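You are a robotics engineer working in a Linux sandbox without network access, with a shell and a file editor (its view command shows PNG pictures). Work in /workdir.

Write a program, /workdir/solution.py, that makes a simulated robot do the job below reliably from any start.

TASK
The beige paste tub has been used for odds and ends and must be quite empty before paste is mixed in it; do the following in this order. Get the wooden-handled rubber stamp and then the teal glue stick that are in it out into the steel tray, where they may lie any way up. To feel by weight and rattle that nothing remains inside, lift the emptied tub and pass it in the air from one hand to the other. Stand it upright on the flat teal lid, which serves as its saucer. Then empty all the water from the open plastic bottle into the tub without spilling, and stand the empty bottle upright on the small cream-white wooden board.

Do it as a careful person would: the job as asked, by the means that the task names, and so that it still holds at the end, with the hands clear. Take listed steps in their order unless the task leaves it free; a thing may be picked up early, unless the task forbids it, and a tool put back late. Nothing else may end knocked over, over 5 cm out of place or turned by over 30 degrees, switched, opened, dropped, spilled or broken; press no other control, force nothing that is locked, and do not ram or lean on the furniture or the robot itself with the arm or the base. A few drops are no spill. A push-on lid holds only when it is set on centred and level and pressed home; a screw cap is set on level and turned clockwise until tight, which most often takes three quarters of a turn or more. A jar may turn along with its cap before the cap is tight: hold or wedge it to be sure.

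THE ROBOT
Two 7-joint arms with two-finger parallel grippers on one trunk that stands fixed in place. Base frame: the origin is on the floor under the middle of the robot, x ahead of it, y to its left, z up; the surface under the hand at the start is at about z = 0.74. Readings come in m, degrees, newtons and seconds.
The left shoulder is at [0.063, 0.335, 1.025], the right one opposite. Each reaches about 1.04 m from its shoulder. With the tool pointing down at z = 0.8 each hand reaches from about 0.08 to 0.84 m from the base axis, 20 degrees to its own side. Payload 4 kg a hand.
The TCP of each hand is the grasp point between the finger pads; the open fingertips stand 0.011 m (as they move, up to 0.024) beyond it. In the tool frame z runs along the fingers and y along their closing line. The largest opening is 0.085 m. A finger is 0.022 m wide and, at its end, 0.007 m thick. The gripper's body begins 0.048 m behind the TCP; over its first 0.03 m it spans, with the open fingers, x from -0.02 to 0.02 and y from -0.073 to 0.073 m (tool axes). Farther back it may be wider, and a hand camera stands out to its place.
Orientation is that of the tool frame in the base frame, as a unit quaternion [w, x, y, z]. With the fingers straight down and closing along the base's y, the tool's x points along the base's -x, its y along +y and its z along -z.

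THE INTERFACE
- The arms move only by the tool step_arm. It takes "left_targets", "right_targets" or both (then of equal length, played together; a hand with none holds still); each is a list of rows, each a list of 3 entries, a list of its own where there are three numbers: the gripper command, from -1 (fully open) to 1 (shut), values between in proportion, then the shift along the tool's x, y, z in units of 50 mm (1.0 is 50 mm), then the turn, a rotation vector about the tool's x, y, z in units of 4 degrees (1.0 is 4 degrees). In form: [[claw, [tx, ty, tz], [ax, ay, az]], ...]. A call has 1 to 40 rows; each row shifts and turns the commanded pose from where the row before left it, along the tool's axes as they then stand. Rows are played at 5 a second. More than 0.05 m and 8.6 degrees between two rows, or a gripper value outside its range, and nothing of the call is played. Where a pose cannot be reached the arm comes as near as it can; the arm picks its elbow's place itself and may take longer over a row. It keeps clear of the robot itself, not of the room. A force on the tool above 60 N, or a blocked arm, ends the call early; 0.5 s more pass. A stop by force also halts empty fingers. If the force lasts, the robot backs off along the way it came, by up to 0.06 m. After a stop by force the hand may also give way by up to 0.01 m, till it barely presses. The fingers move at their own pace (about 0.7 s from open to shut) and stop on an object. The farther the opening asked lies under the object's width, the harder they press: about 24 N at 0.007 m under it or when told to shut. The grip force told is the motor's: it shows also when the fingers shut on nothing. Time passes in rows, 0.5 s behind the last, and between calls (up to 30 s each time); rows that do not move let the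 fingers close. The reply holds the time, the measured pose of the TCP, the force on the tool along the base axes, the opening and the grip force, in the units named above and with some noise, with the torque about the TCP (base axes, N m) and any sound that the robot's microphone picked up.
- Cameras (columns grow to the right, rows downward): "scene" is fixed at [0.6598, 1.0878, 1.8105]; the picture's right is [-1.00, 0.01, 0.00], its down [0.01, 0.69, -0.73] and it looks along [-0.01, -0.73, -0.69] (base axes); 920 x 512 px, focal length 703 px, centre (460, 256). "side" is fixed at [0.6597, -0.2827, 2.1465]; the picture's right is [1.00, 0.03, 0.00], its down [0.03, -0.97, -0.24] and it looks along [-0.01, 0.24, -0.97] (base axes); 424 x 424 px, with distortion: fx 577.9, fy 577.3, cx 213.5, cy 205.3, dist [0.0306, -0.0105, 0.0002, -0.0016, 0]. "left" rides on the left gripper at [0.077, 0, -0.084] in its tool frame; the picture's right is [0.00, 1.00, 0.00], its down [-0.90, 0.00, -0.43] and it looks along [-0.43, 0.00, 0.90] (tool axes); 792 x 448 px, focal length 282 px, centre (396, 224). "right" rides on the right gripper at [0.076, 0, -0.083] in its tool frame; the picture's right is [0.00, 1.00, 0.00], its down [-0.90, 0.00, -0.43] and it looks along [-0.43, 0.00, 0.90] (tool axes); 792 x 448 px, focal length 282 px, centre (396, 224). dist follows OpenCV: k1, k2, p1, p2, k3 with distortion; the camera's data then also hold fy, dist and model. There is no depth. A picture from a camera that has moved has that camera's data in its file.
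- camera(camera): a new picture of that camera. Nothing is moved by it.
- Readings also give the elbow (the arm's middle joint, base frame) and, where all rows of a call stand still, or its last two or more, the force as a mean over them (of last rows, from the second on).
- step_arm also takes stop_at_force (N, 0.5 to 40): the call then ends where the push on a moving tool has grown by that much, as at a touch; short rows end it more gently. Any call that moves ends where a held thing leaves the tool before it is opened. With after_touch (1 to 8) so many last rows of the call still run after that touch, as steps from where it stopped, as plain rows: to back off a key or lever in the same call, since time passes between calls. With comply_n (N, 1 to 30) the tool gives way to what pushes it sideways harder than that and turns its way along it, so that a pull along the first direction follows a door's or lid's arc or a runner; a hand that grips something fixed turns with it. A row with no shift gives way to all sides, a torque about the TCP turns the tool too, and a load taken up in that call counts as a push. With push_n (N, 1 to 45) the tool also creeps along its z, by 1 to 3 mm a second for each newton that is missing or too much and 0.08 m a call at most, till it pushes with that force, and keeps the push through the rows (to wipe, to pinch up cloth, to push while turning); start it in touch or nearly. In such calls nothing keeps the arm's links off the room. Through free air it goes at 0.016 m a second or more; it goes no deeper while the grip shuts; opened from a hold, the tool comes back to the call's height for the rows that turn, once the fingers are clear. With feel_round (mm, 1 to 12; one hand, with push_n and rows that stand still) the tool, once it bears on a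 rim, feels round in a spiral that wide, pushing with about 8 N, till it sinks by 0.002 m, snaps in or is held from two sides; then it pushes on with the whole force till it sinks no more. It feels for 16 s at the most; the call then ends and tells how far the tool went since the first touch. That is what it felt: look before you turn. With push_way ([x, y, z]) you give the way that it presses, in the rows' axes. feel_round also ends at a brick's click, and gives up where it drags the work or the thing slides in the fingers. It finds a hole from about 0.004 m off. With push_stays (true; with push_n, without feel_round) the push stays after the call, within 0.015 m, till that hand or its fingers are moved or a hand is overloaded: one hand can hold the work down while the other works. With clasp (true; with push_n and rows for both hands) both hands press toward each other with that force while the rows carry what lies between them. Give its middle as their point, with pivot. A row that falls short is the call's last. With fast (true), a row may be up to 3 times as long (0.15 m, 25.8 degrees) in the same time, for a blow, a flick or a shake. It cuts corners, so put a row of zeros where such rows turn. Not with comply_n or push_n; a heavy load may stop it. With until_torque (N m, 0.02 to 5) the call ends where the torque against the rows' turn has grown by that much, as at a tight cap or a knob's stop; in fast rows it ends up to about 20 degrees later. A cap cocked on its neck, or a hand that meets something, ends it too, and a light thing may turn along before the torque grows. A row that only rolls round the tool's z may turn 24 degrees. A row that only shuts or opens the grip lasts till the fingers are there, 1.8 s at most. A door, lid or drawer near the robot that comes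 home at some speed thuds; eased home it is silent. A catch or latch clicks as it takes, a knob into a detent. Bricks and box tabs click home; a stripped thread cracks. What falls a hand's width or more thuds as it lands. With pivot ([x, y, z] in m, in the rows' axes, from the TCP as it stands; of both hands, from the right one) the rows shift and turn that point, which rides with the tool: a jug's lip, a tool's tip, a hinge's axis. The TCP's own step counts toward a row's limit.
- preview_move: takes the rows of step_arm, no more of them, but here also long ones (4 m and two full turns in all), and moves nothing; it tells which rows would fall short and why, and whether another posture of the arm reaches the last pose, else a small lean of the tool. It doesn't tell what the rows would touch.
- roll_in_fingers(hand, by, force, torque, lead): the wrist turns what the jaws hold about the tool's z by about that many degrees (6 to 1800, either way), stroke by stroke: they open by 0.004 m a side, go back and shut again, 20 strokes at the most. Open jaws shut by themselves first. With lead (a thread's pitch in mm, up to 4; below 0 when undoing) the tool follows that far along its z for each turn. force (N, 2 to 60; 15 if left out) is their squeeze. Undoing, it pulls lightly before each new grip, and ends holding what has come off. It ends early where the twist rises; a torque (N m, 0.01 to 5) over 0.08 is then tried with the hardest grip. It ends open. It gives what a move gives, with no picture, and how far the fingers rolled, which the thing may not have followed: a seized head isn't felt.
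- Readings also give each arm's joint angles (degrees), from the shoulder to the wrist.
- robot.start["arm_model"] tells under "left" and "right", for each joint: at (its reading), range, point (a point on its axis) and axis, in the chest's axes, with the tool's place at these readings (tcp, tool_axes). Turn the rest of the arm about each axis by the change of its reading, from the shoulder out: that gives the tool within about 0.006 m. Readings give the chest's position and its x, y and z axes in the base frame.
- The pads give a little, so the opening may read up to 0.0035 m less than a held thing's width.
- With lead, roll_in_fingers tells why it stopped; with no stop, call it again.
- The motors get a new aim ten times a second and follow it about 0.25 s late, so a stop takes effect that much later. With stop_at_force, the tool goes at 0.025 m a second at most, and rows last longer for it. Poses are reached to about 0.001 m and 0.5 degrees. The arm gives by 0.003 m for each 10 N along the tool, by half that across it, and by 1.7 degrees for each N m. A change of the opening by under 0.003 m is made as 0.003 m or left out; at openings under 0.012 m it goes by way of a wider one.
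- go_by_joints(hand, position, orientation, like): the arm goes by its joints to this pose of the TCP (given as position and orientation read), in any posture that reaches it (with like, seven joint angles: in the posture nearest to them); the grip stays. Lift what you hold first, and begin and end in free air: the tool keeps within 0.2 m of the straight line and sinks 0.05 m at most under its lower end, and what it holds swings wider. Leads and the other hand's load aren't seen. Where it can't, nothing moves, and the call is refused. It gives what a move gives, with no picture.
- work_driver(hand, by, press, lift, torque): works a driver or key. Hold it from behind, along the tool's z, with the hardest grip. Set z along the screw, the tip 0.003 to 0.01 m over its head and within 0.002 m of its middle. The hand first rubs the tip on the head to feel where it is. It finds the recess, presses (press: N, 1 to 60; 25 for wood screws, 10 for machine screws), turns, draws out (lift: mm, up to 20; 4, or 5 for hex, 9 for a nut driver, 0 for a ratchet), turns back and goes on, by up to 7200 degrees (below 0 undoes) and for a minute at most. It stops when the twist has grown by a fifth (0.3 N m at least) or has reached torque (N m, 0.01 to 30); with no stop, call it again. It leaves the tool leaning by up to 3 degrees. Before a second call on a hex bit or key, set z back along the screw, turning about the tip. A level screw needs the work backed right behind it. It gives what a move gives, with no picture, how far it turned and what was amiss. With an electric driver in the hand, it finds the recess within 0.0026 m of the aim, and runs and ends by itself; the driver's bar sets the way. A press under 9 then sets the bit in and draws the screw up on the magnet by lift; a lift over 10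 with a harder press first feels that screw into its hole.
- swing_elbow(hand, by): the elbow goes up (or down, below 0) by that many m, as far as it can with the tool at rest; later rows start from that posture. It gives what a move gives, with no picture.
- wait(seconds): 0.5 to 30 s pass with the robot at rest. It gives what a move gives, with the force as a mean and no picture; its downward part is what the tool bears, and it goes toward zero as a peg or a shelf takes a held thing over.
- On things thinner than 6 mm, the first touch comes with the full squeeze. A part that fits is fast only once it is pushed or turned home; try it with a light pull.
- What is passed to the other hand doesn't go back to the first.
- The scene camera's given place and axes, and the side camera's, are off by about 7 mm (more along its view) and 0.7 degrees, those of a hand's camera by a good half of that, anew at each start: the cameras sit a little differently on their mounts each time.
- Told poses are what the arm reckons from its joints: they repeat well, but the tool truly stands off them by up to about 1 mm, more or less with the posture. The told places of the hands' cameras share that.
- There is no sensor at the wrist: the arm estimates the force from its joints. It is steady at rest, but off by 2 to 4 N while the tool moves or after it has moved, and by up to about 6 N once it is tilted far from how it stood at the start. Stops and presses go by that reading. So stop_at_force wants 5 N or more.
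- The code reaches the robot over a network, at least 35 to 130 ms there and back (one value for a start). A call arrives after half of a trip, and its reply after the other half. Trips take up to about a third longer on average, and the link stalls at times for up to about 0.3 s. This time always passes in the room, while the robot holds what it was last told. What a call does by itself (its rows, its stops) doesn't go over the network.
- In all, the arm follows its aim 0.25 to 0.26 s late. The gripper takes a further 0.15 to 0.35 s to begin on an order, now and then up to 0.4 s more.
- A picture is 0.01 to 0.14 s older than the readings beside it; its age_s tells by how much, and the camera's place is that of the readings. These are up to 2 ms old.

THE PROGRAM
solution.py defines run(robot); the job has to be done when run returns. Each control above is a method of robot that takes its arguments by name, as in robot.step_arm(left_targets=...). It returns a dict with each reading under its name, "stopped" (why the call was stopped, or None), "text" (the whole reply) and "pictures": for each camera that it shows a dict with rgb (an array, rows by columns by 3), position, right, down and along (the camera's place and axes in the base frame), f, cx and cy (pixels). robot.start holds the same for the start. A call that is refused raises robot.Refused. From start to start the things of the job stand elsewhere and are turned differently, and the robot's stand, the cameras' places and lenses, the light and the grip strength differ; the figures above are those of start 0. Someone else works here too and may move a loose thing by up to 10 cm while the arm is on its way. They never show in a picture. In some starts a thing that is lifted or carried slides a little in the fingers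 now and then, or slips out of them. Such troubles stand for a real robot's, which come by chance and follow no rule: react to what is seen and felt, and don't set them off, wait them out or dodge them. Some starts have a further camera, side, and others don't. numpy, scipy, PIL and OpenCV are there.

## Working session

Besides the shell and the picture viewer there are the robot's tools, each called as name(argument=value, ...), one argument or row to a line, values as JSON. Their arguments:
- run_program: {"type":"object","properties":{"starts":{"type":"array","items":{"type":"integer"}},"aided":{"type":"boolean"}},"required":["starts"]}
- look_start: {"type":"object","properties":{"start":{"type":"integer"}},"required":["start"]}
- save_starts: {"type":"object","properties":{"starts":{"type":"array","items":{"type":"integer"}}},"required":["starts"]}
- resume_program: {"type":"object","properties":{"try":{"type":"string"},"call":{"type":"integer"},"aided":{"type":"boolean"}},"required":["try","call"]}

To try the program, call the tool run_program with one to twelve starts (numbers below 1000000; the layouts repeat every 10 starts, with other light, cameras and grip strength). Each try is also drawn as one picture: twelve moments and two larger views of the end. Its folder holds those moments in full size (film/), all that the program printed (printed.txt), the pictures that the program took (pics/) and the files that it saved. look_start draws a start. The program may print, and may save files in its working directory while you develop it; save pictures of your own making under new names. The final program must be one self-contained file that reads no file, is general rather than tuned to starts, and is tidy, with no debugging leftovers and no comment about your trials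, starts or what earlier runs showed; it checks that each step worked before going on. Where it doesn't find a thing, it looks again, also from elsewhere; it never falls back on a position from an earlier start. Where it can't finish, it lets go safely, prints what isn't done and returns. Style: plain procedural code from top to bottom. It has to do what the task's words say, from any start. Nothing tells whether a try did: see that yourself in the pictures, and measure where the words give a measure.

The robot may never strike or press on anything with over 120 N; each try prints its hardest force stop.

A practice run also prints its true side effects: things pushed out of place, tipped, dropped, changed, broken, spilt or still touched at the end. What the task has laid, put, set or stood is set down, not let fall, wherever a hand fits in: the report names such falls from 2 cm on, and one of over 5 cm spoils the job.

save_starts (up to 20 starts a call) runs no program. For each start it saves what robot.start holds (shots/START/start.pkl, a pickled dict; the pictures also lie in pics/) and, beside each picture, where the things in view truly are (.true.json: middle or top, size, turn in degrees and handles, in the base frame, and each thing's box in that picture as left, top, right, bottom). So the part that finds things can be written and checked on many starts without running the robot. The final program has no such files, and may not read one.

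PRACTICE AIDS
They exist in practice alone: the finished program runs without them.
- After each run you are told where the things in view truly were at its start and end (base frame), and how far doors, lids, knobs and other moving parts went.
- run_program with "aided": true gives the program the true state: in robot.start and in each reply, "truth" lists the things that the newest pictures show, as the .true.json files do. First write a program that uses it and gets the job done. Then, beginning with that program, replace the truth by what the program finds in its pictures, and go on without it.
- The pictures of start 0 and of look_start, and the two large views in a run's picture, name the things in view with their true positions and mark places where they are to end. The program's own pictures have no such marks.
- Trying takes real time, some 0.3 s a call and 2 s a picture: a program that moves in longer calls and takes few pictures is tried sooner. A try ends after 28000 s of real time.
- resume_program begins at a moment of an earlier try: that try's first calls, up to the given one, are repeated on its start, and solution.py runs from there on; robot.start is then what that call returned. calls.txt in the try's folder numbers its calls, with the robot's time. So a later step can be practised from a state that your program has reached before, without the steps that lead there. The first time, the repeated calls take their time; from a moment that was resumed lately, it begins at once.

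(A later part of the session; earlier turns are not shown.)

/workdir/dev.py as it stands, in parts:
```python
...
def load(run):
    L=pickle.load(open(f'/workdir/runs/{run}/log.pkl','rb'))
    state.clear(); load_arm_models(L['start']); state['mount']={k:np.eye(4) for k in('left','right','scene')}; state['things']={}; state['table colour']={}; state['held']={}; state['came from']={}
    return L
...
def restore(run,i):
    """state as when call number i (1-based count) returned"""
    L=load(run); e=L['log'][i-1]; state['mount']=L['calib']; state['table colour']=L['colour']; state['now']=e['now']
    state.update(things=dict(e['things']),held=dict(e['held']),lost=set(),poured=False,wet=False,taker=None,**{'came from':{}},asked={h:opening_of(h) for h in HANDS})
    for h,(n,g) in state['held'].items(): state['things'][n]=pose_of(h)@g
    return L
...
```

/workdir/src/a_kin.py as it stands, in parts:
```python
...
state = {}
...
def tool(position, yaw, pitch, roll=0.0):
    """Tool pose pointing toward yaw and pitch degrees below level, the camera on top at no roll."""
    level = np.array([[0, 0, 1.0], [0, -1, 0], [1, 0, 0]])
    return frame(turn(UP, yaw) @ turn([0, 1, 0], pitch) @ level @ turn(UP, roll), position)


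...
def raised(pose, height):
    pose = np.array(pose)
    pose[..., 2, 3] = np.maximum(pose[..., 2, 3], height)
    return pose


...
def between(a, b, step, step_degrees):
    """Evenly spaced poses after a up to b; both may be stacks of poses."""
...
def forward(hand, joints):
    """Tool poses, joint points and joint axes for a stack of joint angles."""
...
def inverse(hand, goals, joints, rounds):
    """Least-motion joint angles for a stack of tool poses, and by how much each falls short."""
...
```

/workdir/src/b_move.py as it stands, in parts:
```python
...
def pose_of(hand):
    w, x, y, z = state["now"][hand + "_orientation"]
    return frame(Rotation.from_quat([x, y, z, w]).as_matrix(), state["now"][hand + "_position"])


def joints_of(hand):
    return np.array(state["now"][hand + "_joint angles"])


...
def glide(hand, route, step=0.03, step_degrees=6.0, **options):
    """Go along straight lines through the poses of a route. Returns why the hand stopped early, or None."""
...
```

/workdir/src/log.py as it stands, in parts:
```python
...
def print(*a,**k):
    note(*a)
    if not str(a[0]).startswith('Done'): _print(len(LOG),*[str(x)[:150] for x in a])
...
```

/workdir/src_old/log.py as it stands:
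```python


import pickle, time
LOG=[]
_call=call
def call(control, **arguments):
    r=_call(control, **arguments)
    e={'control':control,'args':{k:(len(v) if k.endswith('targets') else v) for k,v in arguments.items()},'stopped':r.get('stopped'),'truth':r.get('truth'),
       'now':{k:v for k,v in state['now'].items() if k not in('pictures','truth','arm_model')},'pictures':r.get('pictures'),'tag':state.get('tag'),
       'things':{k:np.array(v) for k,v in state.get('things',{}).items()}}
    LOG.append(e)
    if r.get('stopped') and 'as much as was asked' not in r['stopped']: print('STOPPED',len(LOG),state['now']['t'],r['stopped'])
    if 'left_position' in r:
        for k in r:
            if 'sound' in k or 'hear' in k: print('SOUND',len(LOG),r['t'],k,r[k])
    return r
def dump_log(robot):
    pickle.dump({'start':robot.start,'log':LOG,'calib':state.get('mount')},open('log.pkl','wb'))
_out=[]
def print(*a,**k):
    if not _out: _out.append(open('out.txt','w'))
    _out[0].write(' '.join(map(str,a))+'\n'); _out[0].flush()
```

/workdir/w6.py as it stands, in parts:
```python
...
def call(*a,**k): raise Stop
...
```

```bash
cd /workdir; cat > y1.py <<'E'
from dev import *
L=load(sys.argv[1])
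for k in map(int,sys.argv[2:]):
    e=L['log'][k-1]
    print(k,e['control'],e['stack'][-4:], len(e['args'].get('right_targets',e['args'].get('left_targets',[]))))
    print(e.keys())
    print(e['now'].get('text','')[:900])
    print()
E
python3 y1.py 024_start67 101 123 126; cat src/log.py; cat dev.py | head -80; sed -n 1,221p src/f_find.py
```

```text
import copy, pickle, time, sys, traceback
np.set_printoptions(precision=4, suppress=True, linewidth=200)
LOG=[]; _out=[]; _print=print
def note(*a):
    if not _out: _out.append(open('out.txt','w'))
    _out[0].write(f"[{len(LOG)} t{state['now']['t']:.0f} c{time.process_time():.0f}] "+' '.join(map(str,a))+'\n'); _out[0].flush()
def print(*a,**k):
    note(*a)
    if not str(a[0]).startswith('Done'): _print(len(LOG),*[str(x)[:150] for x in a])
class Rec:
    def __init__(s,r): s.r=r; s.start=r.start; s.Refused=r.Refused
    def __getattr__(s,control):
        def f(**arguments):
            if 'HOOK' in globals(): HOOK(s.r,control,arguments)
            try: r=getattr(s.r,control)(**arguments)
            except s.r.Refused as e: print('REFUSED',control,e); raise
            now=r if 'left_position' in r else state['now']
            LOG.append({'control':control,'args':{k:(len(v) if k.endswith('targets') else v) for k,v in arguments.items()},'stopped':r.get('stopped'),'truth':r.get('truth'),
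               'now':{k:v for k,v in now.items() if k not in('pictures','truth','arm_model')},'pictures':r.get('pictures') if control=='camera' else None,
               'things':{k:np.array(v) for k,v in state['things'].items()},'held':dict(state['held']),'extra':{k:copy.deepcopy(state.get(k)) for k in ('asked','came from','taker','wet','poured','tray spots','lost')},'stack':[x.name for x in traceback.extract_stack()][-9:-2]})
            if r.get('stopped') and 'as much as was asked' not in r['stopped']: print('STOPPED',r['stopped'])
            for l in r.get('text','').split('\n'):
                if 'sound' in l.lower() or 'heard' in l.lower(): note('SOUND',l[:150])
            return r
        return f
NAMES={'tub':'paste tub','lid':'tub lid','bottle':'water bottle','board':'primed board','tray':'steel tray','glue':'glue stick','stamp':'rubber stamp'}
def _err(name):
    p=state['things'].get(name)
    if p is None: return ''
    s=f"{middle_of(name,p).round(3).tolist()} {tilt_of(p):.0f}d"
    for e in LOG[:-4:-1]:
        for t in e['truth'] or []:
            if t['name']==NAMES[name] and 'centre' in t and name!='tray':
                d=middle_of(name,p)-t['handles'][0] if name=='stamp' else place(p,UP*t['size'][2]/2)-t['centre']
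                return s+f" ERR {(d*1000).round().astype(int).tolist()} true tilt {t.get('tilt')}"
    return s
_find=find
def find(name,views,anywhere=False):
    ok=_find(name,views,anywhere); note('  find',name,ok,_err(name),f"q{match(views,name,state['things'][name]):.2f}" if name in state['things'] else ''); return ok
_hold=check_hold
def check_hold(hand,views):
    name=load_of(hand); a=state['things'][name]; qa=match(views,name,a)
    try: return _hold(hand,views)
    finally:
        b=state['things'][name]; c=UP*(0.1 if name=='bottle' else 0.04)
        note('  hold',name,_err(name),f"q{qa:.2f}->{match(views,name,b):.2f} by {np.linalg.norm(place(a,c)-place(b,c))*1000:.0f}mm {angle_between(a[:3,2],b[:3,2]):.0f}d")
_enter=enter
def enter(hand,ways,what):
    try: k=_enter(hand,ways,what)
    except Trouble: note('  enter FAILED',hand,what,len(ways)); raise
    w=[w for w in ways if w[1]==k][0]; p=pose_of(hand)
    note('  enter',hand,what,f"n{len(ways)} k{k} s{w[0]:.2f}",'J' if 'joints' in w[2] else len(w[2]['glide']),p[:3,3].round(2).tolist(),f"y{bearing(p[:3,2]):.0f} p{90-angle_between(p[:3,2],-UP):.0f} dq{np.abs(joints_of(hand)-w[3]).max():.0f}"); return k
_touch=touch_down
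def touch_down(hand,expected):
    n=len(LOG)
    try: _touch(hand,expected)
    finally: note('  touch',hand,f"{(pose_of(hand)[2,3]-expected[2,3])*1000:.1f}mm calls {len(LOG)-n}")
_take=take
def take(hand,name,route):
    try: _take(hand,name,route)
    finally: note('  take',hand,name,opening_of(hand),state['now'][hand+'_wrist_force'])
_run=run
def run(robot):
    try: _run(Rec(robot))
    except Exception: _print(traceback.format_exc()[-900:])
    finally: pickle.dump({'start':robot.start,'log':LOG,'calib':state.get('mount'),'colour':state.get('table colour')},open('log.pkl','wb'))
import pickle,sys,os,glob
src=''.join(open(f).read() for f in sorted(glob.glob('/workdir/src/[a-g]_*.py')))
exec(compile(src,'all','exec'))
np.set_printoptions(precision=4,suppress=True,linewidth=200)
NAMES={'tub':'paste tub','lid':'tub lid','bottle':'water bottle','board':'primed board','tray':'steel tray','glue':'glue stick','stamp':'rubber stamp'}
def load(run):
    L=pickle.load(open(f'/workdir/runs/{run}/log.pkl','rb'))
    state.clear(); load_arm_models(L['start']); state['mount']={k:np.eye(4) for k in('left','right','scene')}; state['things']={}; state['table colour']={}; state['held']={}; state['came from']={}
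    return L
def view(L,i,cam=None):
    if i<0: state['now']=L['start']; return view_of(cam,L['start']['pictures'][cam])
    e=L['log'][i]; state['now']=e['now']; cam=e['args']['camera']
    return view_of(cam,e['pictures'][cam])
def shots(L): return [(i,e['args']['camera']) for i,e in enumerate(L['log']) if e['control']=='camera']
def tru(L,i,key,field='centre'):
    for j in list(range(i,-2,-1))+list(range(i,len(L['log']))):
        T=L['start']['truth'] if j<0 else L['log'][j]['truth']
        for t in T or []:
            if t['name']==NAMES[key] and field in t: return t
def montage(ims,cols,out='/workdir/v/a.png',scale=1):
    ims=[np.ascontiguousarray(i if i.ndim==3 else np.dstack([i]*3)) for i in ims]
    ims=[i if i.dtype==np.uint8 else np.clip(i*255,0,255).astype(np.uint8) for i in ims]
    if scale!=1: ims=[cv2.resize(i,None,fx=scale,fy=scale,interpolation=cv2.INTER_AREA if scale<1 else cv2.INTER_CUBIC) for i in ims]
    H=max(i.shape[0] for i in ims);W=max(i.shape[1] for i in ims)
    ims=[cv2.copyMakeBorder(i,0,H-i.shape[0]+2,0,W-i.shape[1]+2,0) for i in ims]
    while len(ims)%cols: ims.append(np.zeros_like(ims[0]))
    cv2.imwrite(out,np.vstack([np.hstack(ims[i:i+cols]) for i in range(0,len(ims),cols)])[...,::-1])
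def survey_views(L):
    return [view(L,-1,'left'),view(L,-1,'right')]+[view(L,i) for i,c in shots(L)[:4]]+[view(L,-1,'scene')]
def ready(run,cal=True):
    L=load(run); V=survey_views(L)
    for v in (V[0],V[1],V[-1]): note_table_colour(v)
    if cal: calibrate(V)
    return L,V
def draw(v,name,pose,im=None,col=(255,0,255)):
    im=v['rgb'].copy() if im is None else im
    eye=local(pose,v['pose'][:3,3])
    for c,e in OUTLINES[name]:
        f,b=[((eye-e[:,0])*e[:,k]).sum(1)>0 for k in (2,3)]
        for p in pixels(v,place(pose,e[(f!=b)|(f&((e[:,2]*e[:,3]).sum(1)<0.6)),0])):
            if abs(p).max()<3000: cv2.circle(im,tuple(np.round(p*16).astype(int)),12,col,-1,cv2.LINE_AA,4)
    return im
def true_foot(L,i,key):
    t=tru(L,i,key,'top' if key=='tray' else 'centre')
    if key=='tray': return np.array([*t['top'][:2],TABLE]),t['yaw']
    return np.array(t['centre'])-UP*t['size'][2]/2,t['yaw']
def crop(v,im,c,r=0.075,n=200,m=None):
    p=pixels(v,c); d=np.linalg.norm(c-v['pose'][:3,3]); h=r/d*v['lens'][0,0]*1.15; m=m or n
    g=np.stack(np.meshgrid(np.linspace(-h,h,n),np.linspace(-h,h,m)*m/n),-1)+p
    return sample(im,g)
def restore(run,i):
    """state as when call number i (1-based count) returned"""
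    L=load(run); e=L['log'][i-1]; state['mount']=L['calib']; state['table colour']=L['colour']; state['now']=e['now']
    state.update(things=dict(e['things']),held=dict(e['held']),lost=set(),poured=False,wet=False,taker=None,**{'came from':{}},asked={h:opening_of(h) for h in HANDS})
    for h,(n,g) in state['held'].items(): state['things'][n]=pose_of(h)@g
    return L
def views_at(L,i):
    now=state['now']; V=[view(L,j) for j in (i-3,i-2,i-1)]; state['now']=now; return V
def restore2(run,i):
    L=load(run); state['mount']=L['calib']; state['table colour']=L['colour']
    first=survey_views(L); poses=[e['things'] for e in L['log'] if len(e['things'])==7][0]
    L=restore(run,i); state.update(L['log'][i-1].get('extra',{})); state['first views'],state['first poses']=first,poses
    return L


# ---------------------------------------------------------------- keeping track of the things

THINGS = ("lid", "tray", "board", "tub", "bottle", "glue", "stamp")
AREA = (0.65, 0), (0.45, 0.6)
EYE = np.array([0.077, 0, -0.084])
GAZE = unit([-0.225, 0, 0.974])

# For the tub and the bottle: the play in the fingers, in m and degrees along and about the tool's axes.
SLIDES = {"tub": np.array([0.0025, 0.001, 0.0025, 2, 4, 2]), "bottle": np.array([0.002, 0.0015, 0.002, 1, 2, 1])}

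# The bottle's poses in the tool frame, were it to slide or to swing far between the pads, or be caught by the neck.
BODY_GRIPS = np.linalg.inv([tool(height * UP, 0, pitch) for height in np.arange(0.08, 0.165, 0.0015)
                            for pitch in np.arange(-25, 60, 1.5)])
NECK_GRIPS = np.linalg.inv([backed(tool(height * UP, 0, pitch, roll), back) for height in np.arange(0.16, 0.212, 0.005)
                            for pitch in range(-25, 70, 3) for roll in range(-16, 17, 4)
                            for back in np.arange(-0.035, 0.02, 0.007)])


def where(name):
    if name in state["lost"]:
        raise Trouble(f"the {name} is not to be seen")
    return state["things"][name]


def stands(name):
    return not holder_of(name) and tilt_of(where(name)) < 5


def lies_in(name, vessel):
    """Whether a small thing is in the tub or in the tray."""
    if holder_of(name) or name not in state["things"]:
        return False
    points = local(state["things"][vessel], place(state["things"][name], np.outer([0.04, 0, HEADS[name][0]], UP)))
    if vessel == "tub":
        return np.hypot(*points[0, :2]) < TUB_RIM and 0 < points[0, 2] < TUB_HEIGHT + 0.02
    return (2 * np.abs(points[:, :2]) < TRAY_SIZE).all() and points[0, 2] < 0.06


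def best_pose(views, name, poses):
    """The likeliest of some poses; a thing stands upright unless the views speak clearly against it."""
    if name in HEADS:
        wedged = not any(lies_in(small, "tray") for small in HEADS)
        poses = poses + [stood_up(views, name, pose, wedged) for pose in poses if tilt_of(pose) < 45]
    scores = support(views, name, poses) + 0.02 * (np.arange(len(poses)) == 0)
    doubt = 0.4 * np.abs(scores) if name in HEADS else 0.2 * np.abs(scores) + 0.06
    return poses[np.argmax(scores - doubt * [tilt_of(pose) > 0.01 for pose in poses])]


def refit(views, name, known):
    """The best pose of a thing close to where it was last known."""
    if name in HEADS:
        return fit_pose(views, name, known, [0.003, 0.003, 0.003, 5, 5, 5])
    if name in LYING and tilt_of(known) > 45:
        middle = frame(np.eye(3), place(known, LYING[name][2] * UP))
        return fit_pose(views, name, known, [0.004, 0.004, 0.002, 0, 0, 3], middle)
    if name in LYING:
        known = frame(np.eye(3), [*known[:2, 3], level_at(known[:3, 3])])
    return fit_pose(views, name, known, [0.004, 0.004, 0, 0, 0, 2 * (name in OBLONG)])


def plausible(name, pose):
    """Whether a thing can be there: within the work area, not afloat, and not a look-alike that was always there."""
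    middle = place(pose, 0.04 * UP)
    if (np.abs(middle[:2] - AREA[0]) > AREA[1]).any():
        return False
    if name in HEADS and "tub" in state["things"] and np.hypot(*local(state["things"]["tub"], middle)[:2]) > TUB_RIM:
        balls = placed_balls(pose, SHAPES[name])
        if (balls[:, 2] - balls[:, 3]).min() > level_at(middle) + 0.015:
            return False
    if name not in state["came from"] or apart(pose, state["first poses"][name]) < 0.04:
        return True
    return match(state["first views"], name, pose) < 0.2


def find(name, views, anywhere=False):
    """Update a thing's pose from these views. Says whether they show it."""
    things = state["things"]
    known = things.get(name, things.get("tub") if name in HEADS else None)
    far = 0.2 if name in state["came from"] else 0.14
    patches = [] if known is None else [(known[:2, 3], (far, far))]
    patches += [AREA] if anywhere or known is None else []
    searches = [(search_loose if name in HEADS else search_standing, 0.6)]
    if name in LYING and name in state["came from"]:
        searches += [(search, 0.6 if name == "tub" else 0.42) for search in (search_leaning, search_lying)]
    best = [] if known is None else [best_pose(views, name, [refit(views, name, known)])]
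    for patch, (search, enough) in itertools.product(patches, searches):
        if not best or match(views, name, best[0]) < enough:
            best += [pose for pose in search(views, name, *patch) if plausible(name, pose)]
            best = best and [best_pose(views, name, best)]
    if not best:
        return False
    pose = best[0]
    unmoved = known is not None and apart(pose, known) < 0.015
    if match(views, name, pose) < (0.3 if unmoved or (name == "bottle" and not state["came from"]) else 0.38):
        return False
    if name in OBLONG and known is not None and pose[:3, 0] @ known[:3, 0] < 0:
        pose = pose @ frame(turn(UP, 180), 0)
    if name in ("tub", "tray") and known is not None:
        for inside in [small for small in HEADS if lies_in(small, name)]:
            things[inside] = pose @ np.linalg.inv(known) @ things[inside]
    things[name] = pose
    state["lost"].discard(name)
    return True


def spot(*names):
    """Find things afresh from where the hands are."""
    views = look_all()
    for name in names:
        if not find(name, views):
            raise Trouble(f"the {name} is not to be seen where it was")
    return views


def check_hold(hand, views):
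    """See how the tub or the bottle sits in the fingers, and believe a clearly better fit. Says whether it shows."""
    name, pivot = load_of(hand), pose_of(hand)
    pose, spread = state["things"][name], SLIDES[name] * (2 if by_the_neck(hand) else 1)
    if name == "bottle":
        turned_over = frame(turn(UP, 180 * (pivot[:3, 0] @ pose[:3, 2] < 0)), 0)
        poses = pivot @ turned_over @ (NECK_GRIPS if by_the_neck(hand) else BODY_GRIPS)
        far = fit_pose(views, name, poses[np.argmax(support(views, name, poses, spread[0]))], spread, pivot)
    else:
        far = fit_pose(views, name, pose, 3.5 * spread, pivot)
    poses = [pose, fit_pose(views, name, pose, spread, pivot), far]
    scores = support(views, name, poses)
    pose = poses[np.argmax(scores + np.abs(scores) * [0.25, 0.15, 0])]
    if match(views, name, pose) < 0.25:
        return False
    state["held"][hand] = name, np.linalg.inv(pivot) @ pose
    state["things"][name] = pose
    return True


def confirm_hold(hand, views):
    if not check_hold(hand, views):
        raise Trouble(f"the {load_of(hand)} is not to be seen in the {hand} hand")


def in_sight(eyes, points, balls):
    """For each eye, the share of the points that none of the balls hides."""
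    ray, to = points - eyes[:, None], balls[:, :3] - eyes[:, None]
    along = np.clip(ray @ np.swapaxes(to, 1, 2) / (ray ** 2).sum(-1, keepdims=True), 0, 1)
    off = np.linalg.norm(to[:, None] - along[..., None] * ray[:, :, None], axis=-1)
    return (off > balls[:, 3]).all(-1).mean(-1)


def swept(hand, route):
    """An arm and its load, as balls, all along a route."""
    around, joints, balls = surroundings(hand), joints_of(hand)[None], [arm_balls(hand)]
    for pose in through(pose_of(hand), route, 0.04, 20):
        joints = inverse(hand, pose[None], joints, 10)[0]
        balls += [placed_balls(pose, np.vstack([around["hand"][FINGER_BALLS:], around["load"]])),
                  link_balls(forward(hand, joints)[1])[0]]
    return np.vstack(balls)


def watch(hand, points, side, skip, route=None):
    """Give an empty hand's camera a clear view of these points, best along the line given as side.

    It keeps off the route that the other hand is going to take. Says whether it found such a place."""
    poses = np.array([tool(0, yaw, pitch) for yaw in range(-180, 180, 15) for pitch in (10, 25, 45, 65)])
    poses = np.concatenate([shifted(poses, points.mean(0) - place(poses, EYE + GAZE * far)) for far in (0.32, 0.4)])
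    eyes = place(poses, EYE)
    liking = 1.5 * in_sight(eyes, points, np.vstack([arm_balls(OTHER[hand]), thing_balls(skip)]))
    liking += 0.6 * np.abs(unit(eyes - points.mean(0)) @ side) - 2 * np.linalg.norm(eyes - points.mean(0), axis=1)
    around = surroundings(hand, other=None if route is None else swept(OTHER[hand], route))
    try:
        approach(hand, poses[:, None], liking, around, "a view")
    except NoWay:
        return False
    return True


def look_for(names, views):
    """Find these things, and look from other places for those that do not show: the bottle also from the side."""
    missing = [name for name in names if not find(name, views)]
    free = [hand for hand in HANDS if not load_of(hand)]
    places = {name: state["things"][name][:3, 3] for name in missing if name in state["things"]}
    sights = [(places["bottle"] + 0.08 * UP, unit(places["bottle"] * [1, 1, 0]))] if "bottle" in places else []
    sights += [(middle, UP) for middle in places.values()]
    further = [(np.array([x, y, TABLE]), UP) for x in (0.75, 0.45) for y in (-0.25, 0.2)]
    for k, (middle, side) in enumerate(sights + further):
        hand = free[0 if middle[1] > 0 else -1]
        if missing and watch(hand, middle + 0.03 * UP + 0.03 * SPHERE, side, missing):
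            views = views + [look(hand)]
            park(hand)
            missing = [name for name in missing if not find(name, views, anywhere=k >= len(sights) - 1)]
    state["lost"].update(missing)


def bareness(views, points):
    """How little there is to see on a level surface at these points, as minus the contrast."""
    cross = np.array([[1, 0, 0], [-1, 0, 0], [0, 1, 0], [0, -1, 0]]) * 0.002
    contrast, seen = 0, 0.01
    for view in views:
        spots = pixels(view, points[..., None, :] + cross)
        free = sample(view["free"], spots).min(-1)
        contrast, seen = contrast + free * np.ptp(sample(tones(view), spots)[..., 1], axis=-1), seen + free
    return -contrast / seen


def survey():
    """Look the table over, true up the cameras, find the things and note the tray's bare spots."""
    views = [view_of(camera, state["now"]["pictures"][camera]) for camera in CAMERAS]
    for view in views:
        note_table_colour(view)
    state["asked"] = {hand: 0.0 for hand in HANDS}
    for x, z, yaw, pitch in ((0.42, 1.1, 90, 90), (0.51, 1.09, 10, 50)):
        for hand, side in zip(HANDS, (1, -1)):
            go(hand, tool([x, 0.21 * side, z], -yaw * side, pitch), 0.04, 8)
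        views += [look(hand) for hand in HANDS]
    calibrate(views)
    look_for(THINGS, views)
    state["first views"], state["first poses"] = views, {name: where(name) for name in THINGS}
    spots = grid((0, 0), (0.07, 0.02), 0.01, TRAY_FLOOR).reshape(-1, 3)
    patch = np.concatenate([radius * heading(np.arange(0, 360, 10)) for radius in np.arange(0, 0.037, 0.004)])
    bare = bareness(views, place(where("tray"), spots)[:, None] + patch)
    state["tray spots"] = spots, 6 * bare.mean(1) + np.percentile(bare, 3, axis=1) - 3 * np.abs(spots[:, 1])Traceback (most recent call last):
  File "/workdir/y1.py", line 5, in <module>
    print(k,e['control'],e['stack'][-4:], len(e['args'].get('right_targets',e['args'].get('left_targets',[]))))
                                          ~~~^^^^^^^^^^^^^^^^^^^^^^^^^^^^^^^^^^^^^^^^^^^^^^^^^^^^^^^^^^^^^^^^^
TypeError: object of type 'int' has no len()
```

```bash
cd /workdir; cat > y1.py <<'E'
from dev import *
L=load(sys.argv[1])
for k in map(int,sys.argv[2:]):
    e=L['log'][k-1]
    print(k,e['control'],e['stack'][-4:], e['args'], e['stopped'])
    print(e['now'].get('text','')[:1200])
    print()
print(state['arm']['right']['range'].tolist())
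E
python3 y1.py 024_start67 101 123 126
```

```text
101 step_arm ['enter', 'enter', 'go', 'glide'] {'right_targets': 18} None
t: 199.4
left_position: [0.4555, -0.0073, 0.9103]
left_orientation: [0.268, 0.697, -0.627, 0.22]
left_wrist_force: [0.5, 0.1, 0.8]
left_ft_torque: [0.12, 0.09, -0.06]
left_gripper_width: 0.0067
left_grasp_force: 38.8
left_joint angles: [-24.0, 63.4, -81.3, 105.8, 48.8, 37.2, 17.4]
left_elbow: [0.3971, 0.492, 1.2192]
right_position: [0.287, 0.1036, 0.9587]
right_orientation: [0.146, 0.852, -0.355, 0.355]
right_wrist_force: [0.9, -1.9, 0.4]
right_ft_torque: [0.34, -0.16, 0.14]
right_gripper_width: 0.03
right_grasp_force: 0.1
right_joint angles: [105.9, 94.7, 134.5, 69.3, -61.5, 117.5, -61.9]
right_elbow: [-0.0389, 0.077, 0.9861]
right joints allow a turn about the tool's z of: [110.0, -30.0]
chest position: [-0.0002, -0.0, 1.0249]
chest axes: [[1.0, 0.0, 0.0], [0.0, 1.0, 0.0], [0.0, 0.0, 1.0]]

123 step_arm ['enter', 'enter', 'go', 'glide'] {'right_targets': 18} None
t: 219.7
left_position: [0.5022, 0.4698, 1.0988]
left_orientation: [0.215, 0.786, -0.452, 0.362]
left_wrist_force: [-0.8, -0.6, 2.1]
left_ft_torque: [0.33, 0.13, 0.17]
left_gripper_width: 0.0319
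left_grasp_force: 0.1
left_joint angles: [-82.2, 69.4, -110.3, 83.1, 32.4, 78.5, 48.0]
left_elbow: [0.0989, 0.7201, 1.1779]
right_position: [0.291, 0.0918, 0.9618]
right_orientation: [0.139, 0.862, -0.333, 0.356]
right_wrist_force: [0.7, 0.0, -0.2]
right_ft_torque: [0.21, -0.13, 0.0]
right_gripper_width: 0.03
right_grasp_force: 0.2
right_joint angles: [108.0, 94.5, 132.9, 74.3, -59.5, 113.5, -57.1]
right_elbow: [-0.0539, 0.0739, 0.9871]
right hand out of reach, approached as far as the arm can: row 1 (row 1: the arm would meet the robot's body; short by 0.022 m and 5.0 degrees)
right joints allow a turn about the tool's z of: [120.0, 0.0]
chest position: [-0.0002, -0.0, 1.0249]
chest axes: [[1.0, 0.0, 0.0], [0.0, 1.0, 0.0], [0.0, 0.0, 1.0]]

126 step_arm ['enter', 'enter', 'go', 'glide'] {'right_targets': 19} None
t: 224.2
left_position: [0.5022, 0.4699, 1.0988]
left_orientation: [0.215, 0.786, -0.452, 0.362]
left_wrist_force: [-0.9, -0.5, 2.1]
left_ft_torque: [0.32, 0.12, 0.17]
left_gripper_width: 0.0319
left_grasp_force: 0.0
left_joint angles: [-82.2, 69.4, -110.3, 83.1, 32.4, 78.5, 48.0]
left_elbow: [0.0989, 0.7201, 1.1779]
right_position: [0.2635, 0.1167, 0.998]
right_orientation: [0.14, 0.861, -0.334, 0.356]
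right_wrist_force: [0.7, -1.7, 0.2]
right_ft_torque: [0.23, -0.05, -0.01]
right_gripper_width: 0.03
right_grasp_force: 0.1
right_joint angles: [108.9, 88.8, 132.0, 65.2, -56.7, 117.4, -62.2]
right_elbow: [-0.061, 0.0731, 1.029]
right hand out of reach, approached as far as the arm can: row 1 (row 1: the arm would meet the robot's body; short by 0.034 m and 5.0 degrees)
right joints allow a turn about the tool's z of: [110.0, 0.0]
chest position: [-0.0002, -0.0, 1.0249]
chest axes: [[1.0, 0.0, 0.0], [0.0, 1.0, 0.0], [0.0, 0.0, 1.0]]

[[-175.0, 175.0], [-126.0, 126.0], [-175.0, 175.0], [2.0, 145.0], [-175.0, 175.0], [-117.0, 117.0], [-175.0, 175.0]]
```

```bash
cd /workdir; cat runs/02[0-4]_*/out.txt runs/019_*/out.txt | grep -oE "dq[0-9]+" | sed s/dq// | awk '{b=($1<10)?0:($1<30)?10:($1<60)?30:($1<120)?60:120; c[b]++} END{for(k in c) print k,c[k]}' | sort -n; grep -E "dq([6-9][0-9]|[0-9]{3})" runs/019_*/out.txt runs/02[0-4]_*/out.txt | sed -E 's/runs\///; s/\/out.txt:\[/ /; s/ t[0-9]+ c[0-9]+\] +/ /' | cut -c1-130
cat > y2.py <<'E'
import pickle,glob,numpy as np
for d in sorted(glob.glob('runs/019_*')+glob.glob('runs/02[0-9]_*')):
    L=pickle.load(open(d+'/log.pkl','rb')); out=[]
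    for h in('left','right'):
        z=[e['now'][h+'_elbow'][2] for e in L['log']]; k=int(np.argmin(z)); out.append(f"{h} {np.round(L['log'][k]['now'][h+'_elbow'],2).tolist()}@{k+1}")
    short=[k+1 for k,e in enumerate(L['log']) if e['control']=='step_arm' and 'out of reach' in e['now'].get('text','')]
    print(d[5:],*out,short[:6])
E
python3 y2.py
```

```text
0 460
10 271
30 7
60 12
120 27
019_start110 144 enter left the tub n65 k30 s0.96 1 [0.47, -0.1, 0.96] y-75 p20 dq133
019_start111 9 enter right its place of rest n37 k0 s0.74 J [0.4, -0.45, 1.12] y90 p60 dq196
019_start111 140 enter right the tub n16 k82 s0.96 1 [0.4, -0.16, 0.96] y120 p20 dq129
019_start112 136 enter left the tub n75 k31 s0.97 1 [0.45, -0.12, 0.96] y-75 p20 dq68
019_start113 140 enter left the tub n75 k39 s0.97 1 [0.44, -0.19, 0.96] y-45 p20 dq103
019_start114 140 enter right the tub n29 k74 s0.97 1 [0.47, -0.2, 0.96] y91 p20 dq99
020_start115 136 enter left the tub n16 k24 s0.58 1 [0.38, -0.01, 0.96] y-87 p20 dq149
020_start116 136 enter left the tub n42 k26 s0.90 1 [0.42, -0.13, 0.96] y-90 p20 dq153
020_start117 151 enter left the tub n5 k62 s0.42 4 [0.37, 0.03, 0.96] y45 p19 dq134
020_start118 136 enter right the tub n18 k82 s0.93 1 [0.44, -0.2, 0.96] y120 p20 dq126
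020_start119 136 enter left the tub n24 k59 s0.95 1 [0.41, -0.04, 0.96] y30 p20 dq145
021_start121 140 enter left the tub n23 k23 s0.90 4 [0.4, -0.12, 0.96] y-105 p20 dq121
021_start122 101 enter right a view n419 k42 s2.07 4 [0.36, -0.02, 0.96] y-30 p45 dq124
021_start122 136 enter left the tub n75 k43 s0.97 1 [0.48, -0.14, 0.96] y-30 p20 dq107
021_start123 98 enter left the tub n132 k68 s0.75 J [0.62, 0.03, 1.02] y-113 p59 dq183
021_start123 148 enter right the tub n18 k78 s0.90 4 [0.43, -0.16, 0.96] y105 p20 dq131
021_start124 136 enter right the tub n18 k74 s0.96 1 [0.47, -0.2, 0.96] y90 p20 dq134
021_start127 125 enter right the bottle n12 k11 s2.26 4 [0.67, -0.25, 0.88] y-15 p20 dq146
021_start127 136 enter right the tub n1 k33 s-0.03 1 [0.35, -0.04, 0.96] y-62 p19 dq105
021_start129 129 enter left the bottle n12 k10 s2.75 J [0.62, -0.21, 0.88] y-30 p20 dq162
021_start129 140 enter left the tub n4 k62 s0.39 1 [0.35, 0.05, 0.96] y45 p20 dq141
022_start130 144 enter left the tub n65 k30 s0.96 1 [0.47, -0.1, 0.96] y-75 p20 dq134
022_start135 136 enter left the tub n20 k22 s0.80 1 [0.37, -0.02, 0.96] y-105 p20 dq113
022_start135 210 enter left the tub n29 k22 s0.95 1 [0.37, -0.02, 0.96] y-105 p20 dq139
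022_start136 136 enter left the tub n43 k26 s0.96 1 [0.42, -0.13, 0.96] y-90 p20 dq151
022_start137 144 enter left the tub n36 k26 s0.96 1 [0.45, -0.02, 0.96] y-90 p20 dq157
022_start138 144 enter right the tub n19 k35 s0.97 1 [0.45, -0.2, 0.96] y-60 p20 dq115
022_start139 140 enter left the tub n26 k11 s0.96 1 [0.35, 0.05, 0.96] y-150 p20 dq111
023_start141 140 enter right the tub n14 k78 s0.96 1 [0.4, -0.14, 0.96] y105 p20 dq135
023_start142 29 enter left its place of rest n43 k3 s0.97 1 [0.5, 0.47, 1.1] y-60 p40 dq162
023_start142 136 enter left the tub n71 k31 s0.98 1 [0.45, -0.12, 0.96] y-75 p20 dq63
023_start143 140 enter right the tub n15 k78 s0.90 4 [0.42, -0.16, 0.96] y105 p20 dq133
023_start144 136 enter right the tub n27 k74 s0.96 1 [0.47, -0.2, 0.96] y90 p20 dq97
023_start145 136 enter left the tub n16 k24 s0.58 1 [0.38, -0.01, 0.96] y-87 p20 dq150
023_start147 136 enter left the tub n42 k59 s0.96 1 [0.43, -0.05, 0.96] y30 p20 dq132
024_start60 152 enter left the tub n66 k30 s0.97 1 [0.47, -0.1, 0.96] y-75 p20 dq133
024_start61 158 enter left the tub n70 k26 s0.95 1 [0.5, -0.14, 0.96] y-90 p20 dq115
024_start64 159 enter right the tub n39 k74 s0.98 1 [0.47, -0.2, 0.96] y90 p20 dq96
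024_start67 101 enter right a view n412 k38 s2.04 1 [0.29, 0.1, 0.96] y-45 p45 dq250
019_start110 left [0.44, 0.24, 1.19]@190 right [0.25, 0.01, 1.18]@77 []
019_start111 left [0.46, 0.39, 1.13]@117 right [0.45, -0.21, 1.12]@186 []
019_start112 left [0.46, 0.41, 1.15]@164 right [0.41, -0.19, 1.21]@170 []
019_start113 left [0.39, 0.11, 1.16]@133 right [0.46, -0.43, 1.11]@178 []
019_start114 left [0.47, 0.28, 1.13]@106 right [-0.01, 0.08, 0.94]@101 []
020_start115 left [0.45, 0.45, 1.14]@16 right [0.44, -0.37, 1.21]@170 []
020_start116 left [0.46, 0.4, 1.13]@106 right [0.37, -0.55, 1.22]@101 []
020_start117 left [0.33, 0.02, 1.12]@129 right [0.38, -0.57, 1.15]@141 []
020_start118 left [0.42, 0.26, 1.23]@16 right [0.47, -0.31, 1.12]@182 []
020_start119 left [0.45, 0.2, 1.13]@186 right [0.44, -0.19, 1.15]@174 []
021_start121 left [0.47, 0.25, 1.09]@134 right [0.43, -0.35, 1.22]@183 []
021_start122 left [0.45, 0.45, 1.13]@16 right [0.35, -0.12, 1.25]@191 []
021_start123 left [0.44, 0.33, 1.21]@16 right [0.46, -0.23, 1.11]@194 []
021_start124 left [0.44, 0.33, 1.2]@16 right [0.46, -0.22, 1.1]@182 []
021_start127 left [0.45, 0.46, 1.1]@16 right [0.27, 0.03, 1.0]@130 []
021_start129 left [0.16, -0.08, 1.06]@134 right [0.45, -0.25, 1.16]@174 []
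022_start130 left [0.45, 0.37, 1.18]@190 right [0.37, -0.09, 1.18]@82 []
022_start135 left [0.45, 0.47, 1.12]@16 right [0.38, -0.59, 1.11]@244 []
022_start136 left [0.46, 0.38, 1.15]@117 right [0.35, -0.57, 1.2]@101 []
022_start137 left [0.39, 0.11, 1.16]@137 right [0.46, -0.37, 1.14]@195 []
022_start138 left [0.47, 0.33, 1.1]@121 right [0.03, 0.09, 1.02]@105 []
022_start139 left [0.45, 0.44, 1.12]@186 right [0.45, -0.26, 1.16]@174 []
023_start141 left [0.2, 0.72, 1.11]@176 right [0.45, -0.2, 1.11]@192 []
023_start142 left [0.46, 0.41, 1.12]@166 right [0.42, -0.25, 1.22]@172 []
023_start143 left [0.33, 0.63, 1.16]@181 right [0.45, -0.21, 1.12]@188 []
023_start144 left [0.37, 0.61, 1.09]@176 right [0.24, -0.7, 1.1]@149 []
023_start145 left [0.47, 0.4, 1.08]@184 right [0.19, -0.71, 1.14]@137 []
023_start147 left [0.43, 0.16, 1.14]@184 right [0.44, -0.3, 1.2]@176 []
024_start60 left [0.45, 0.47, 1.1]@16 right [0.34, -0.62, 1.14]@153 []
024_start61 left [0.44, 0.2, 1.14]@151 right [0.42, -0.5, 1.15]@194 []
024_start64 left [0.29, 0.66, 1.15]@197 right [0.37, -0.6, 1.11]@154 []
024_start67 left [0.45, 0.44, 1.13]@22 right [-0.04, 0.08, 0.99]@101 [123, 125, 126, 128, 129, 131]
```

```bash
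cd /workdir; cat > y3.py <<'E'
from dev import *
for run,k,h in (('024_start67',101,'right'),('019_start114',101,'right'),('022_start138',105,'right'),('021_start122',101,'right'),('023_start142',29,'left')):
    L=restore(run,k-1); q=joints_of(h)[None]; a=pose_of(h); state['now']=L['log'][k-1]['now']; b=pose_of(h)
    print(run,np.round(q[0]))
    for i,p in enumerate(between(a,b,0.03,8)):
        q=inverse(h,p[None],q,6)[0]
        if i%3==2: print('   ',np.round(q[0]),forward(h,q)[1][0,3].round(2))
    print('  model',np.round(q[0]),forward(h,q)[1][0,3].round(2)); print('  real',np.round(joints_of(h)),state['now'][h+'_elbow'])
E
python3 y3.py
cat > solution.py <<'E'
def run(robot):
    r=robot.start
    print(r['right_joint angles'],r['right_elbow'],r['t'])
    for by in (0.4,0.4):
        r=robot.swing_elbow(hand='right',by=by); print(r['right_joint angles'],r['right_elbow'],r['right_position'],r['t'],r['stopped'],r['text'][-500:])
    for by in (0.4,0.4):
        r=robot.swing_elbow(hand='left',by=by); print(r['left_joint angles'],r['left_elbow'],r['left_position'],r['t'],r['stopped'])
E
```

```text
024_start67 [-17.  10.  22.  94. -34.  69.  79.]
    [ -6.  -3.  16. 112. -26.  48.  56.] [ 0.04 -0.33  1.45]
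    [ -5. -11.  -5. 124.  -7.  33.  14.] [-0.02 -0.33  1.44]
    [-20. -13. -45. 127.  17.  31. -40.] [-0.03 -0.3   1.43]
    [-51. -17. -94. 122.  26.  40. -76.] [-0.03 -0.24  1.43]
    [ -61.  -33. -108.  109.   11.   51.  -83.] [-0.07 -0.13  1.37]
    [ -66.  -47. -115.   91.    2.   67.  -91.] [-0.08 -0.05  1.31]
    [ -73.  -59. -118.   67.   -6.   87. -101.] [-0.06  0.02  1.23]
  model [ -73.  -59. -118.   67.   -6.   87. -101.] [-0.06  0.02  1.23]
  real [106.  95. 134.  69. -62. 118. -62.] [-0.0389, 0.077, 0.9861]
019_start114 [-27.   7.  20.  93. -31.  90. 110.]
    [-21.  -8.  13. 116. -33.  63.  87.] [ 0.   -0.31  1.44]
    [-21. -19. -10. 133. -32.  35.  51.] [-0.07 -0.28  1.42]
    [-47. -30. -58. 137. -30.  23.   6.] [-0.09 -0.18  1.38]
    [-61. -59. -76. 125. -39.  40. -24.] [-0.12 -0.02  1.24]
  model [-63. -67. -77. 119. -40.  49. -34.] [-0.12  0.01  1.18]
  real [ -82. -100.  -40.  120.  -68.   93.   -3.] [-0.006, 0.0781, 0.9449]
022_start138 [-48.  21. -16.  79. -24.  83.  97.]
    [-43.   4. -16. 106. -32.  57.  80.] [ 0.08 -0.35  1.44]
    [-37.  -7. -30. 123. -25.  30.  40.] [ 0.01 -0.3   1.44]
    [-65. -21. -80. 125.  -1.  24. -25.] [-0.01 -0.19  1.42]
    [-73. -47. -90. 112. -15.  44. -48.] [-0.04 -0.04  1.31]
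    [-80. -64. -93.  88. -22.  73. -73.] [-0.02  0.04  1.2 ]
  model [-83. -68. -93.  79. -24.  83. -81.] [0.   0.06 1.17]
  real [-87. -89. -60.  79. -51. 101. -59.] [0.0309, 0.0901, 1.0249]
021_start122 [ 13.  -8.  51. 105. -24.  69.  75.]
    [ 10. -18.  26. 121. -13.  48.  42.] [-0.07 -0.36  1.42]
    [ -2. -21.  -7. 131.  -5.  34.   6.] [-0.09 -0.33  1.42]
    [-29. -22. -53. 132.   6.  29. -35.] [-0.09 -0.26  1.41]
    [-52. -35. -86. 124.  -1.  34. -55.] [-0.1  -0.15  1.37]
    [-60. -50. -97. 109. -11.  47. -68.] [-0.11 -0.05  1.29]
  model [-62. -55. -99. 103. -13.  53. -72.] [-0.11 -0.03  1.26]
  real [  61.   31.  -21.  104.   54.   77. -138.] [0.169, -0.145, 1.386]
023_start142 [-10.  58. -34. 117.  34. -44.  20.]
    [-25.  50. -40. 121.  48. -34.  11.] [0.35 0.47 1.3 ]
    [-47.  49. -56. 121.  75. -18. -11.] [0.27 0.56 1.3 ]
    [-57.  39. -53. 117. 118. -30. -53.] [0.19 0.55 1.36]
    [-63.  31. -46. 109. 132. -49. -65.] [0.15 0.52 1.39]
    [-68.  29. -42.  98. 141. -65. -72.] [0.13 0.52 1.4 ]
    [-71.  30. -38.  84. 148. -80. -76.] [0.12 0.53 1.39]
  model [-71.  30. -38.  84. 148. -80. -76.] [0.12 0.53 1.39]
  real [ -80.   75. -118.   84.   40.   82.   42.] [0.1139, 0.7311, 1.14]
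```

resume_program(
  try="024_start67",
  call=122,
)

```text
start 67: the program ran to its end; ended at 225 s after 4 calls; force stops 0; side effects: none; picture: runs/025_start67/film.png
truly, at the start (base frame, m): rubber stamp middle [0.694, -0.063, 0.791], turned -142.0 degrees; steel tray top [0.536, 0.218, 0.744], turned -166.0 degrees; glue stick middle [0.654, -0.095, 0.808], turned -139.0 degrees; paste tub middle [0.682, -0.071, 0.778], turned -140.0 degrees; tub lid middle [0.402, -0.011, 0.746], turned 27.0 degrees; water bottle middle [0.769, -0.273, 0.846], turned 76.0 degrees; primed board middle [0.962, 0.236, 0.744], turned -152.0 degrees; steel tray middle [0.536, 0.218, 0.753], turned -166.0 degrees; pot sharpener middle [0.603, 0.232, 0.76], turned -135.0 degrees; ruler middle [0.681, 0.28, 0.764], turned -112.0 degrees
truly, at the end (base frame, m): rubber stamp middle [0.462, 0.197, 0.783], turned -95.0 degrees; steel tray top [0.536, 0.218, 0.744], turned -166.0 degrees; glue stick middle [0.527, 0.213, 0.792], turned -110.0 degrees; paste tub middle [0.402, -0.012, 0.791], turned -97.0 degrees; tub lid middle [0.402, -0.011, 0.746], turned 27.0 degrees; water bottle middle [0.769, -0.273, 0.846], turned 76.0 degrees; primed board middle [0.962, 0.236, 0.744], turned -152.0 degrees; steel tray middle [0.536, 0.218, 0.753], turned -166.0 degrees; pot sharpener middle [0.603, 0.232, 0.76], turned -135.0 degrees; ruler middle [0.681, 0.28, 0.764], turned -112.0 degrees
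truly, parts that move: sharpener crank turns from 0 (shut) to 360 (open) degrees: 0 at the start, 0 to 0 on the way, 0 at the end; shavings drawer slides from 0 (shut) to 46 (open) mm: 0 at the start, 0 to 0 on the way, 0 at the end
[105.9, 94.7, 134.4, 69.4, -61.5, 117.5, -61.9] [-0.039, 0.077, 0.9861] 218.5
[106.9, 93.5, 131.6, 69.4, -59.6, 115.7, -62.9] [-0.0469, 0.0761, 0.9939] [0.2868, 0.1037, 0.9586] 219.5 None .72, 1.1779]
right_position: [0.2868, 0.1037, 0.9586]
right_orientation: [0.146, 0.852, -0.355, 0.355]
right_wrist_force: [0.8, -1.7, 0.0]
right_ft_torque: [0.41, -0.22, 0.09]
right_gripper_width: 0.03
right_grasp_force: 0.1
right_joint angles: [106.9, 93.5, 131.6, 69.4, -59.6, 115.7, -62.9]
right_elbow: [-0.0469, 0.0761, 0.9939]
right hand out of reach, approached as far as the arm can: row 1
chest position: [-0.0002, -0.0, 1.0249]
chest axes: [[1.0, 0.0, 0.0], [0.0, 1.0, 0.0], [0.0, 0.0, 1.0]]
[106.9, 93.6, 131.6, 69.4, -59.6, 115.7, -62.9] [-0.0469, 0.0761, 0.9939] [0.2869, 0.1037, 0.9585] 220.3 None 72, 1.1779]
right_position: [0.2869, 0.1037, 0.9585]
right_orientation: [0.146, 0.852, -0.355, 0.355]
right_wrist_force: [0.9, -1.7, -0.1]
right_ft_torque: [0.41, -0.21, 0.09]
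right_gripper_width: 0.03
right_grasp_force: 0.1
right_joint angles: [106.9, 93.6, 131.6, 69.4, -59.6, 115.7, -62.9]
right_elbow: [-0.0469, 0.0761, 0.9939]
right hand out of reach, approached as far as the arm can: row 1
chest position: [-0.0002, -0.0, 1.0249]
chest axes: [[1.0, 0.0, 0.0], [0.0, 1.0, 0.0], [0.0, 0.0, 1.0]]
[-59.5, 26.8, -19.7, 84.1, -39.9, 84.5, 109.8] [0.151, 0.495, 1.401] [0.5024, 0.4695, 1.0984] 224.4 None
[-59.5, 26.9, -19.8, 84.1, -39.9, 84.5, 109.7] [0.1499, 0.495, 1.4012] [0.5024, 0.4697, 1.0984] 225.2 None
```

```bash
cd /workdir; cat src/[a-g]_*.py > solution.py; cat >> solution.py <<'E'
def run(robot):
    state.clear()
    state.update({"robot": robot, "now": robot.start, "things": {}, "held": {}, "asked":{'right':0.03,'left':0.03}})
    def show(t): print(t,np.round(joints_of('right')),state['now']['right_elbow'],state['now']['right_position'],state['now']['t'])
    show('s')
    print(glide('right',raised(pose_of('right'),1.15)));show('up')
    for p in (tool([0.5,-0.47,1.1],30,60),tool([0.5,-0.47,1.1],90,40),tool([0.45,-0.2,1.15],0,60)):
        x,y,z,w=Rotation.from_matrix(p[:3,:3]).as_quat()
        try:
            r=call('go_by_joints',hand='right',position=p[:3,3].tolist(),orientation=[w,x,y,z]); show(r['stopped'])
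        except Trouble as t: print(t)
E
```

```text
(no output)
```

resume_program(
  try="024_start67",
  call=122,
)

```text
start 67: the program ran to its end; ended at 241 s after 4 calls; force stops 0; side effects: none; picture: runs/026_start67/film.png
truly, at the start (base frame, m): rubber stamp middle [0.694, -0.063, 0.791], turned -142.0 degrees; steel tray top [0.536, 0.218, 0.744], turned -166.0 degrees; glue stick middle [0.654, -0.095, 0.808], turned -139.0 degrees; paste tub middle [0.682, -0.071, 0.778], turned -140.0 degrees; tub lid middle [0.402, -0.011, 0.746], turned 27.0 degrees; water bottle middle [0.769, -0.273, 0.846], turned 76.0 degrees; primed board middle [0.962, 0.236, 0.744], turned -152.0 degrees; steel tray middle [0.536, 0.218, 0.753], turned -166.0 degrees; pot sharpener middle [0.603, 0.232, 0.76], turned -135.0 degrees; ruler middle [0.681, 0.28, 0.764], turned -112.0 degrees
truly, at the end (base frame, m): rubber stamp middle [0.462, 0.197, 0.783], turned -95.0 degrees; steel tray top [0.536, 0.218, 0.744], turned -166.0 degrees; glue stick middle [0.527, 0.213, 0.792], turned -110.0 degrees; paste tub middle [0.402, -0.012, 0.791], turned -97.0 degrees; tub lid middle [0.402, -0.011, 0.746], turned 27.0 degrees; water bottle middle [0.769, -0.273, 0.846], turned 76.0 degrees; primed board middle [0.962, 0.236, 0.744], turned -152.0 degrees; ruler middle [0.681, 0.28, 0.764], turned -112.0 degrees; pot sharpener middle [0.603, 0.232, 0.76], turned -135.0 degrees; steel tray middle [0.536, 0.218, 0.753], turned -166.0 degrees; paper ball middle [0.579, -0.367, 0.757]
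truly, parts that move: sharpener crank turns from 0 (shut) to 360 (open) degrees: 0 at the start, 0 to 0 on the way, 0 at the end; shavings drawer slides from 0 (shut) to 46 (open) mm: 0 at the start, 0 to 0 on the way, 0 at the end
s [106.  95. 134.  69. -62. 118. -62.] [-0.039, 0.077, 0.9861] [0.2869, 0.1037, 0.9586] 218.5
it fell short
up [106.  74. 124.  54. -44. 118. -65.] [-0.037, 0.0638, 1.1359] [0.2856, 0.1041, 1.0984] 221.0
None [ 19.  17.  71.  95. -46.  79.  91.] [0.184, -0.298, 1.426] [0.5002, -0.4698, 1.0999] 229.6
None [110. -62.  93.  61.  12. 103.  86.] [0.1942, -0.6709, 1.2309] [0.5003, -0.4697, 1.1001] 234.3
None [ 38.  -7.   9. 101.  17.  60. -35.] [0.027, -0.364, 1.4429] [0.4499, -0.2003, 1.1496] 241.1
```

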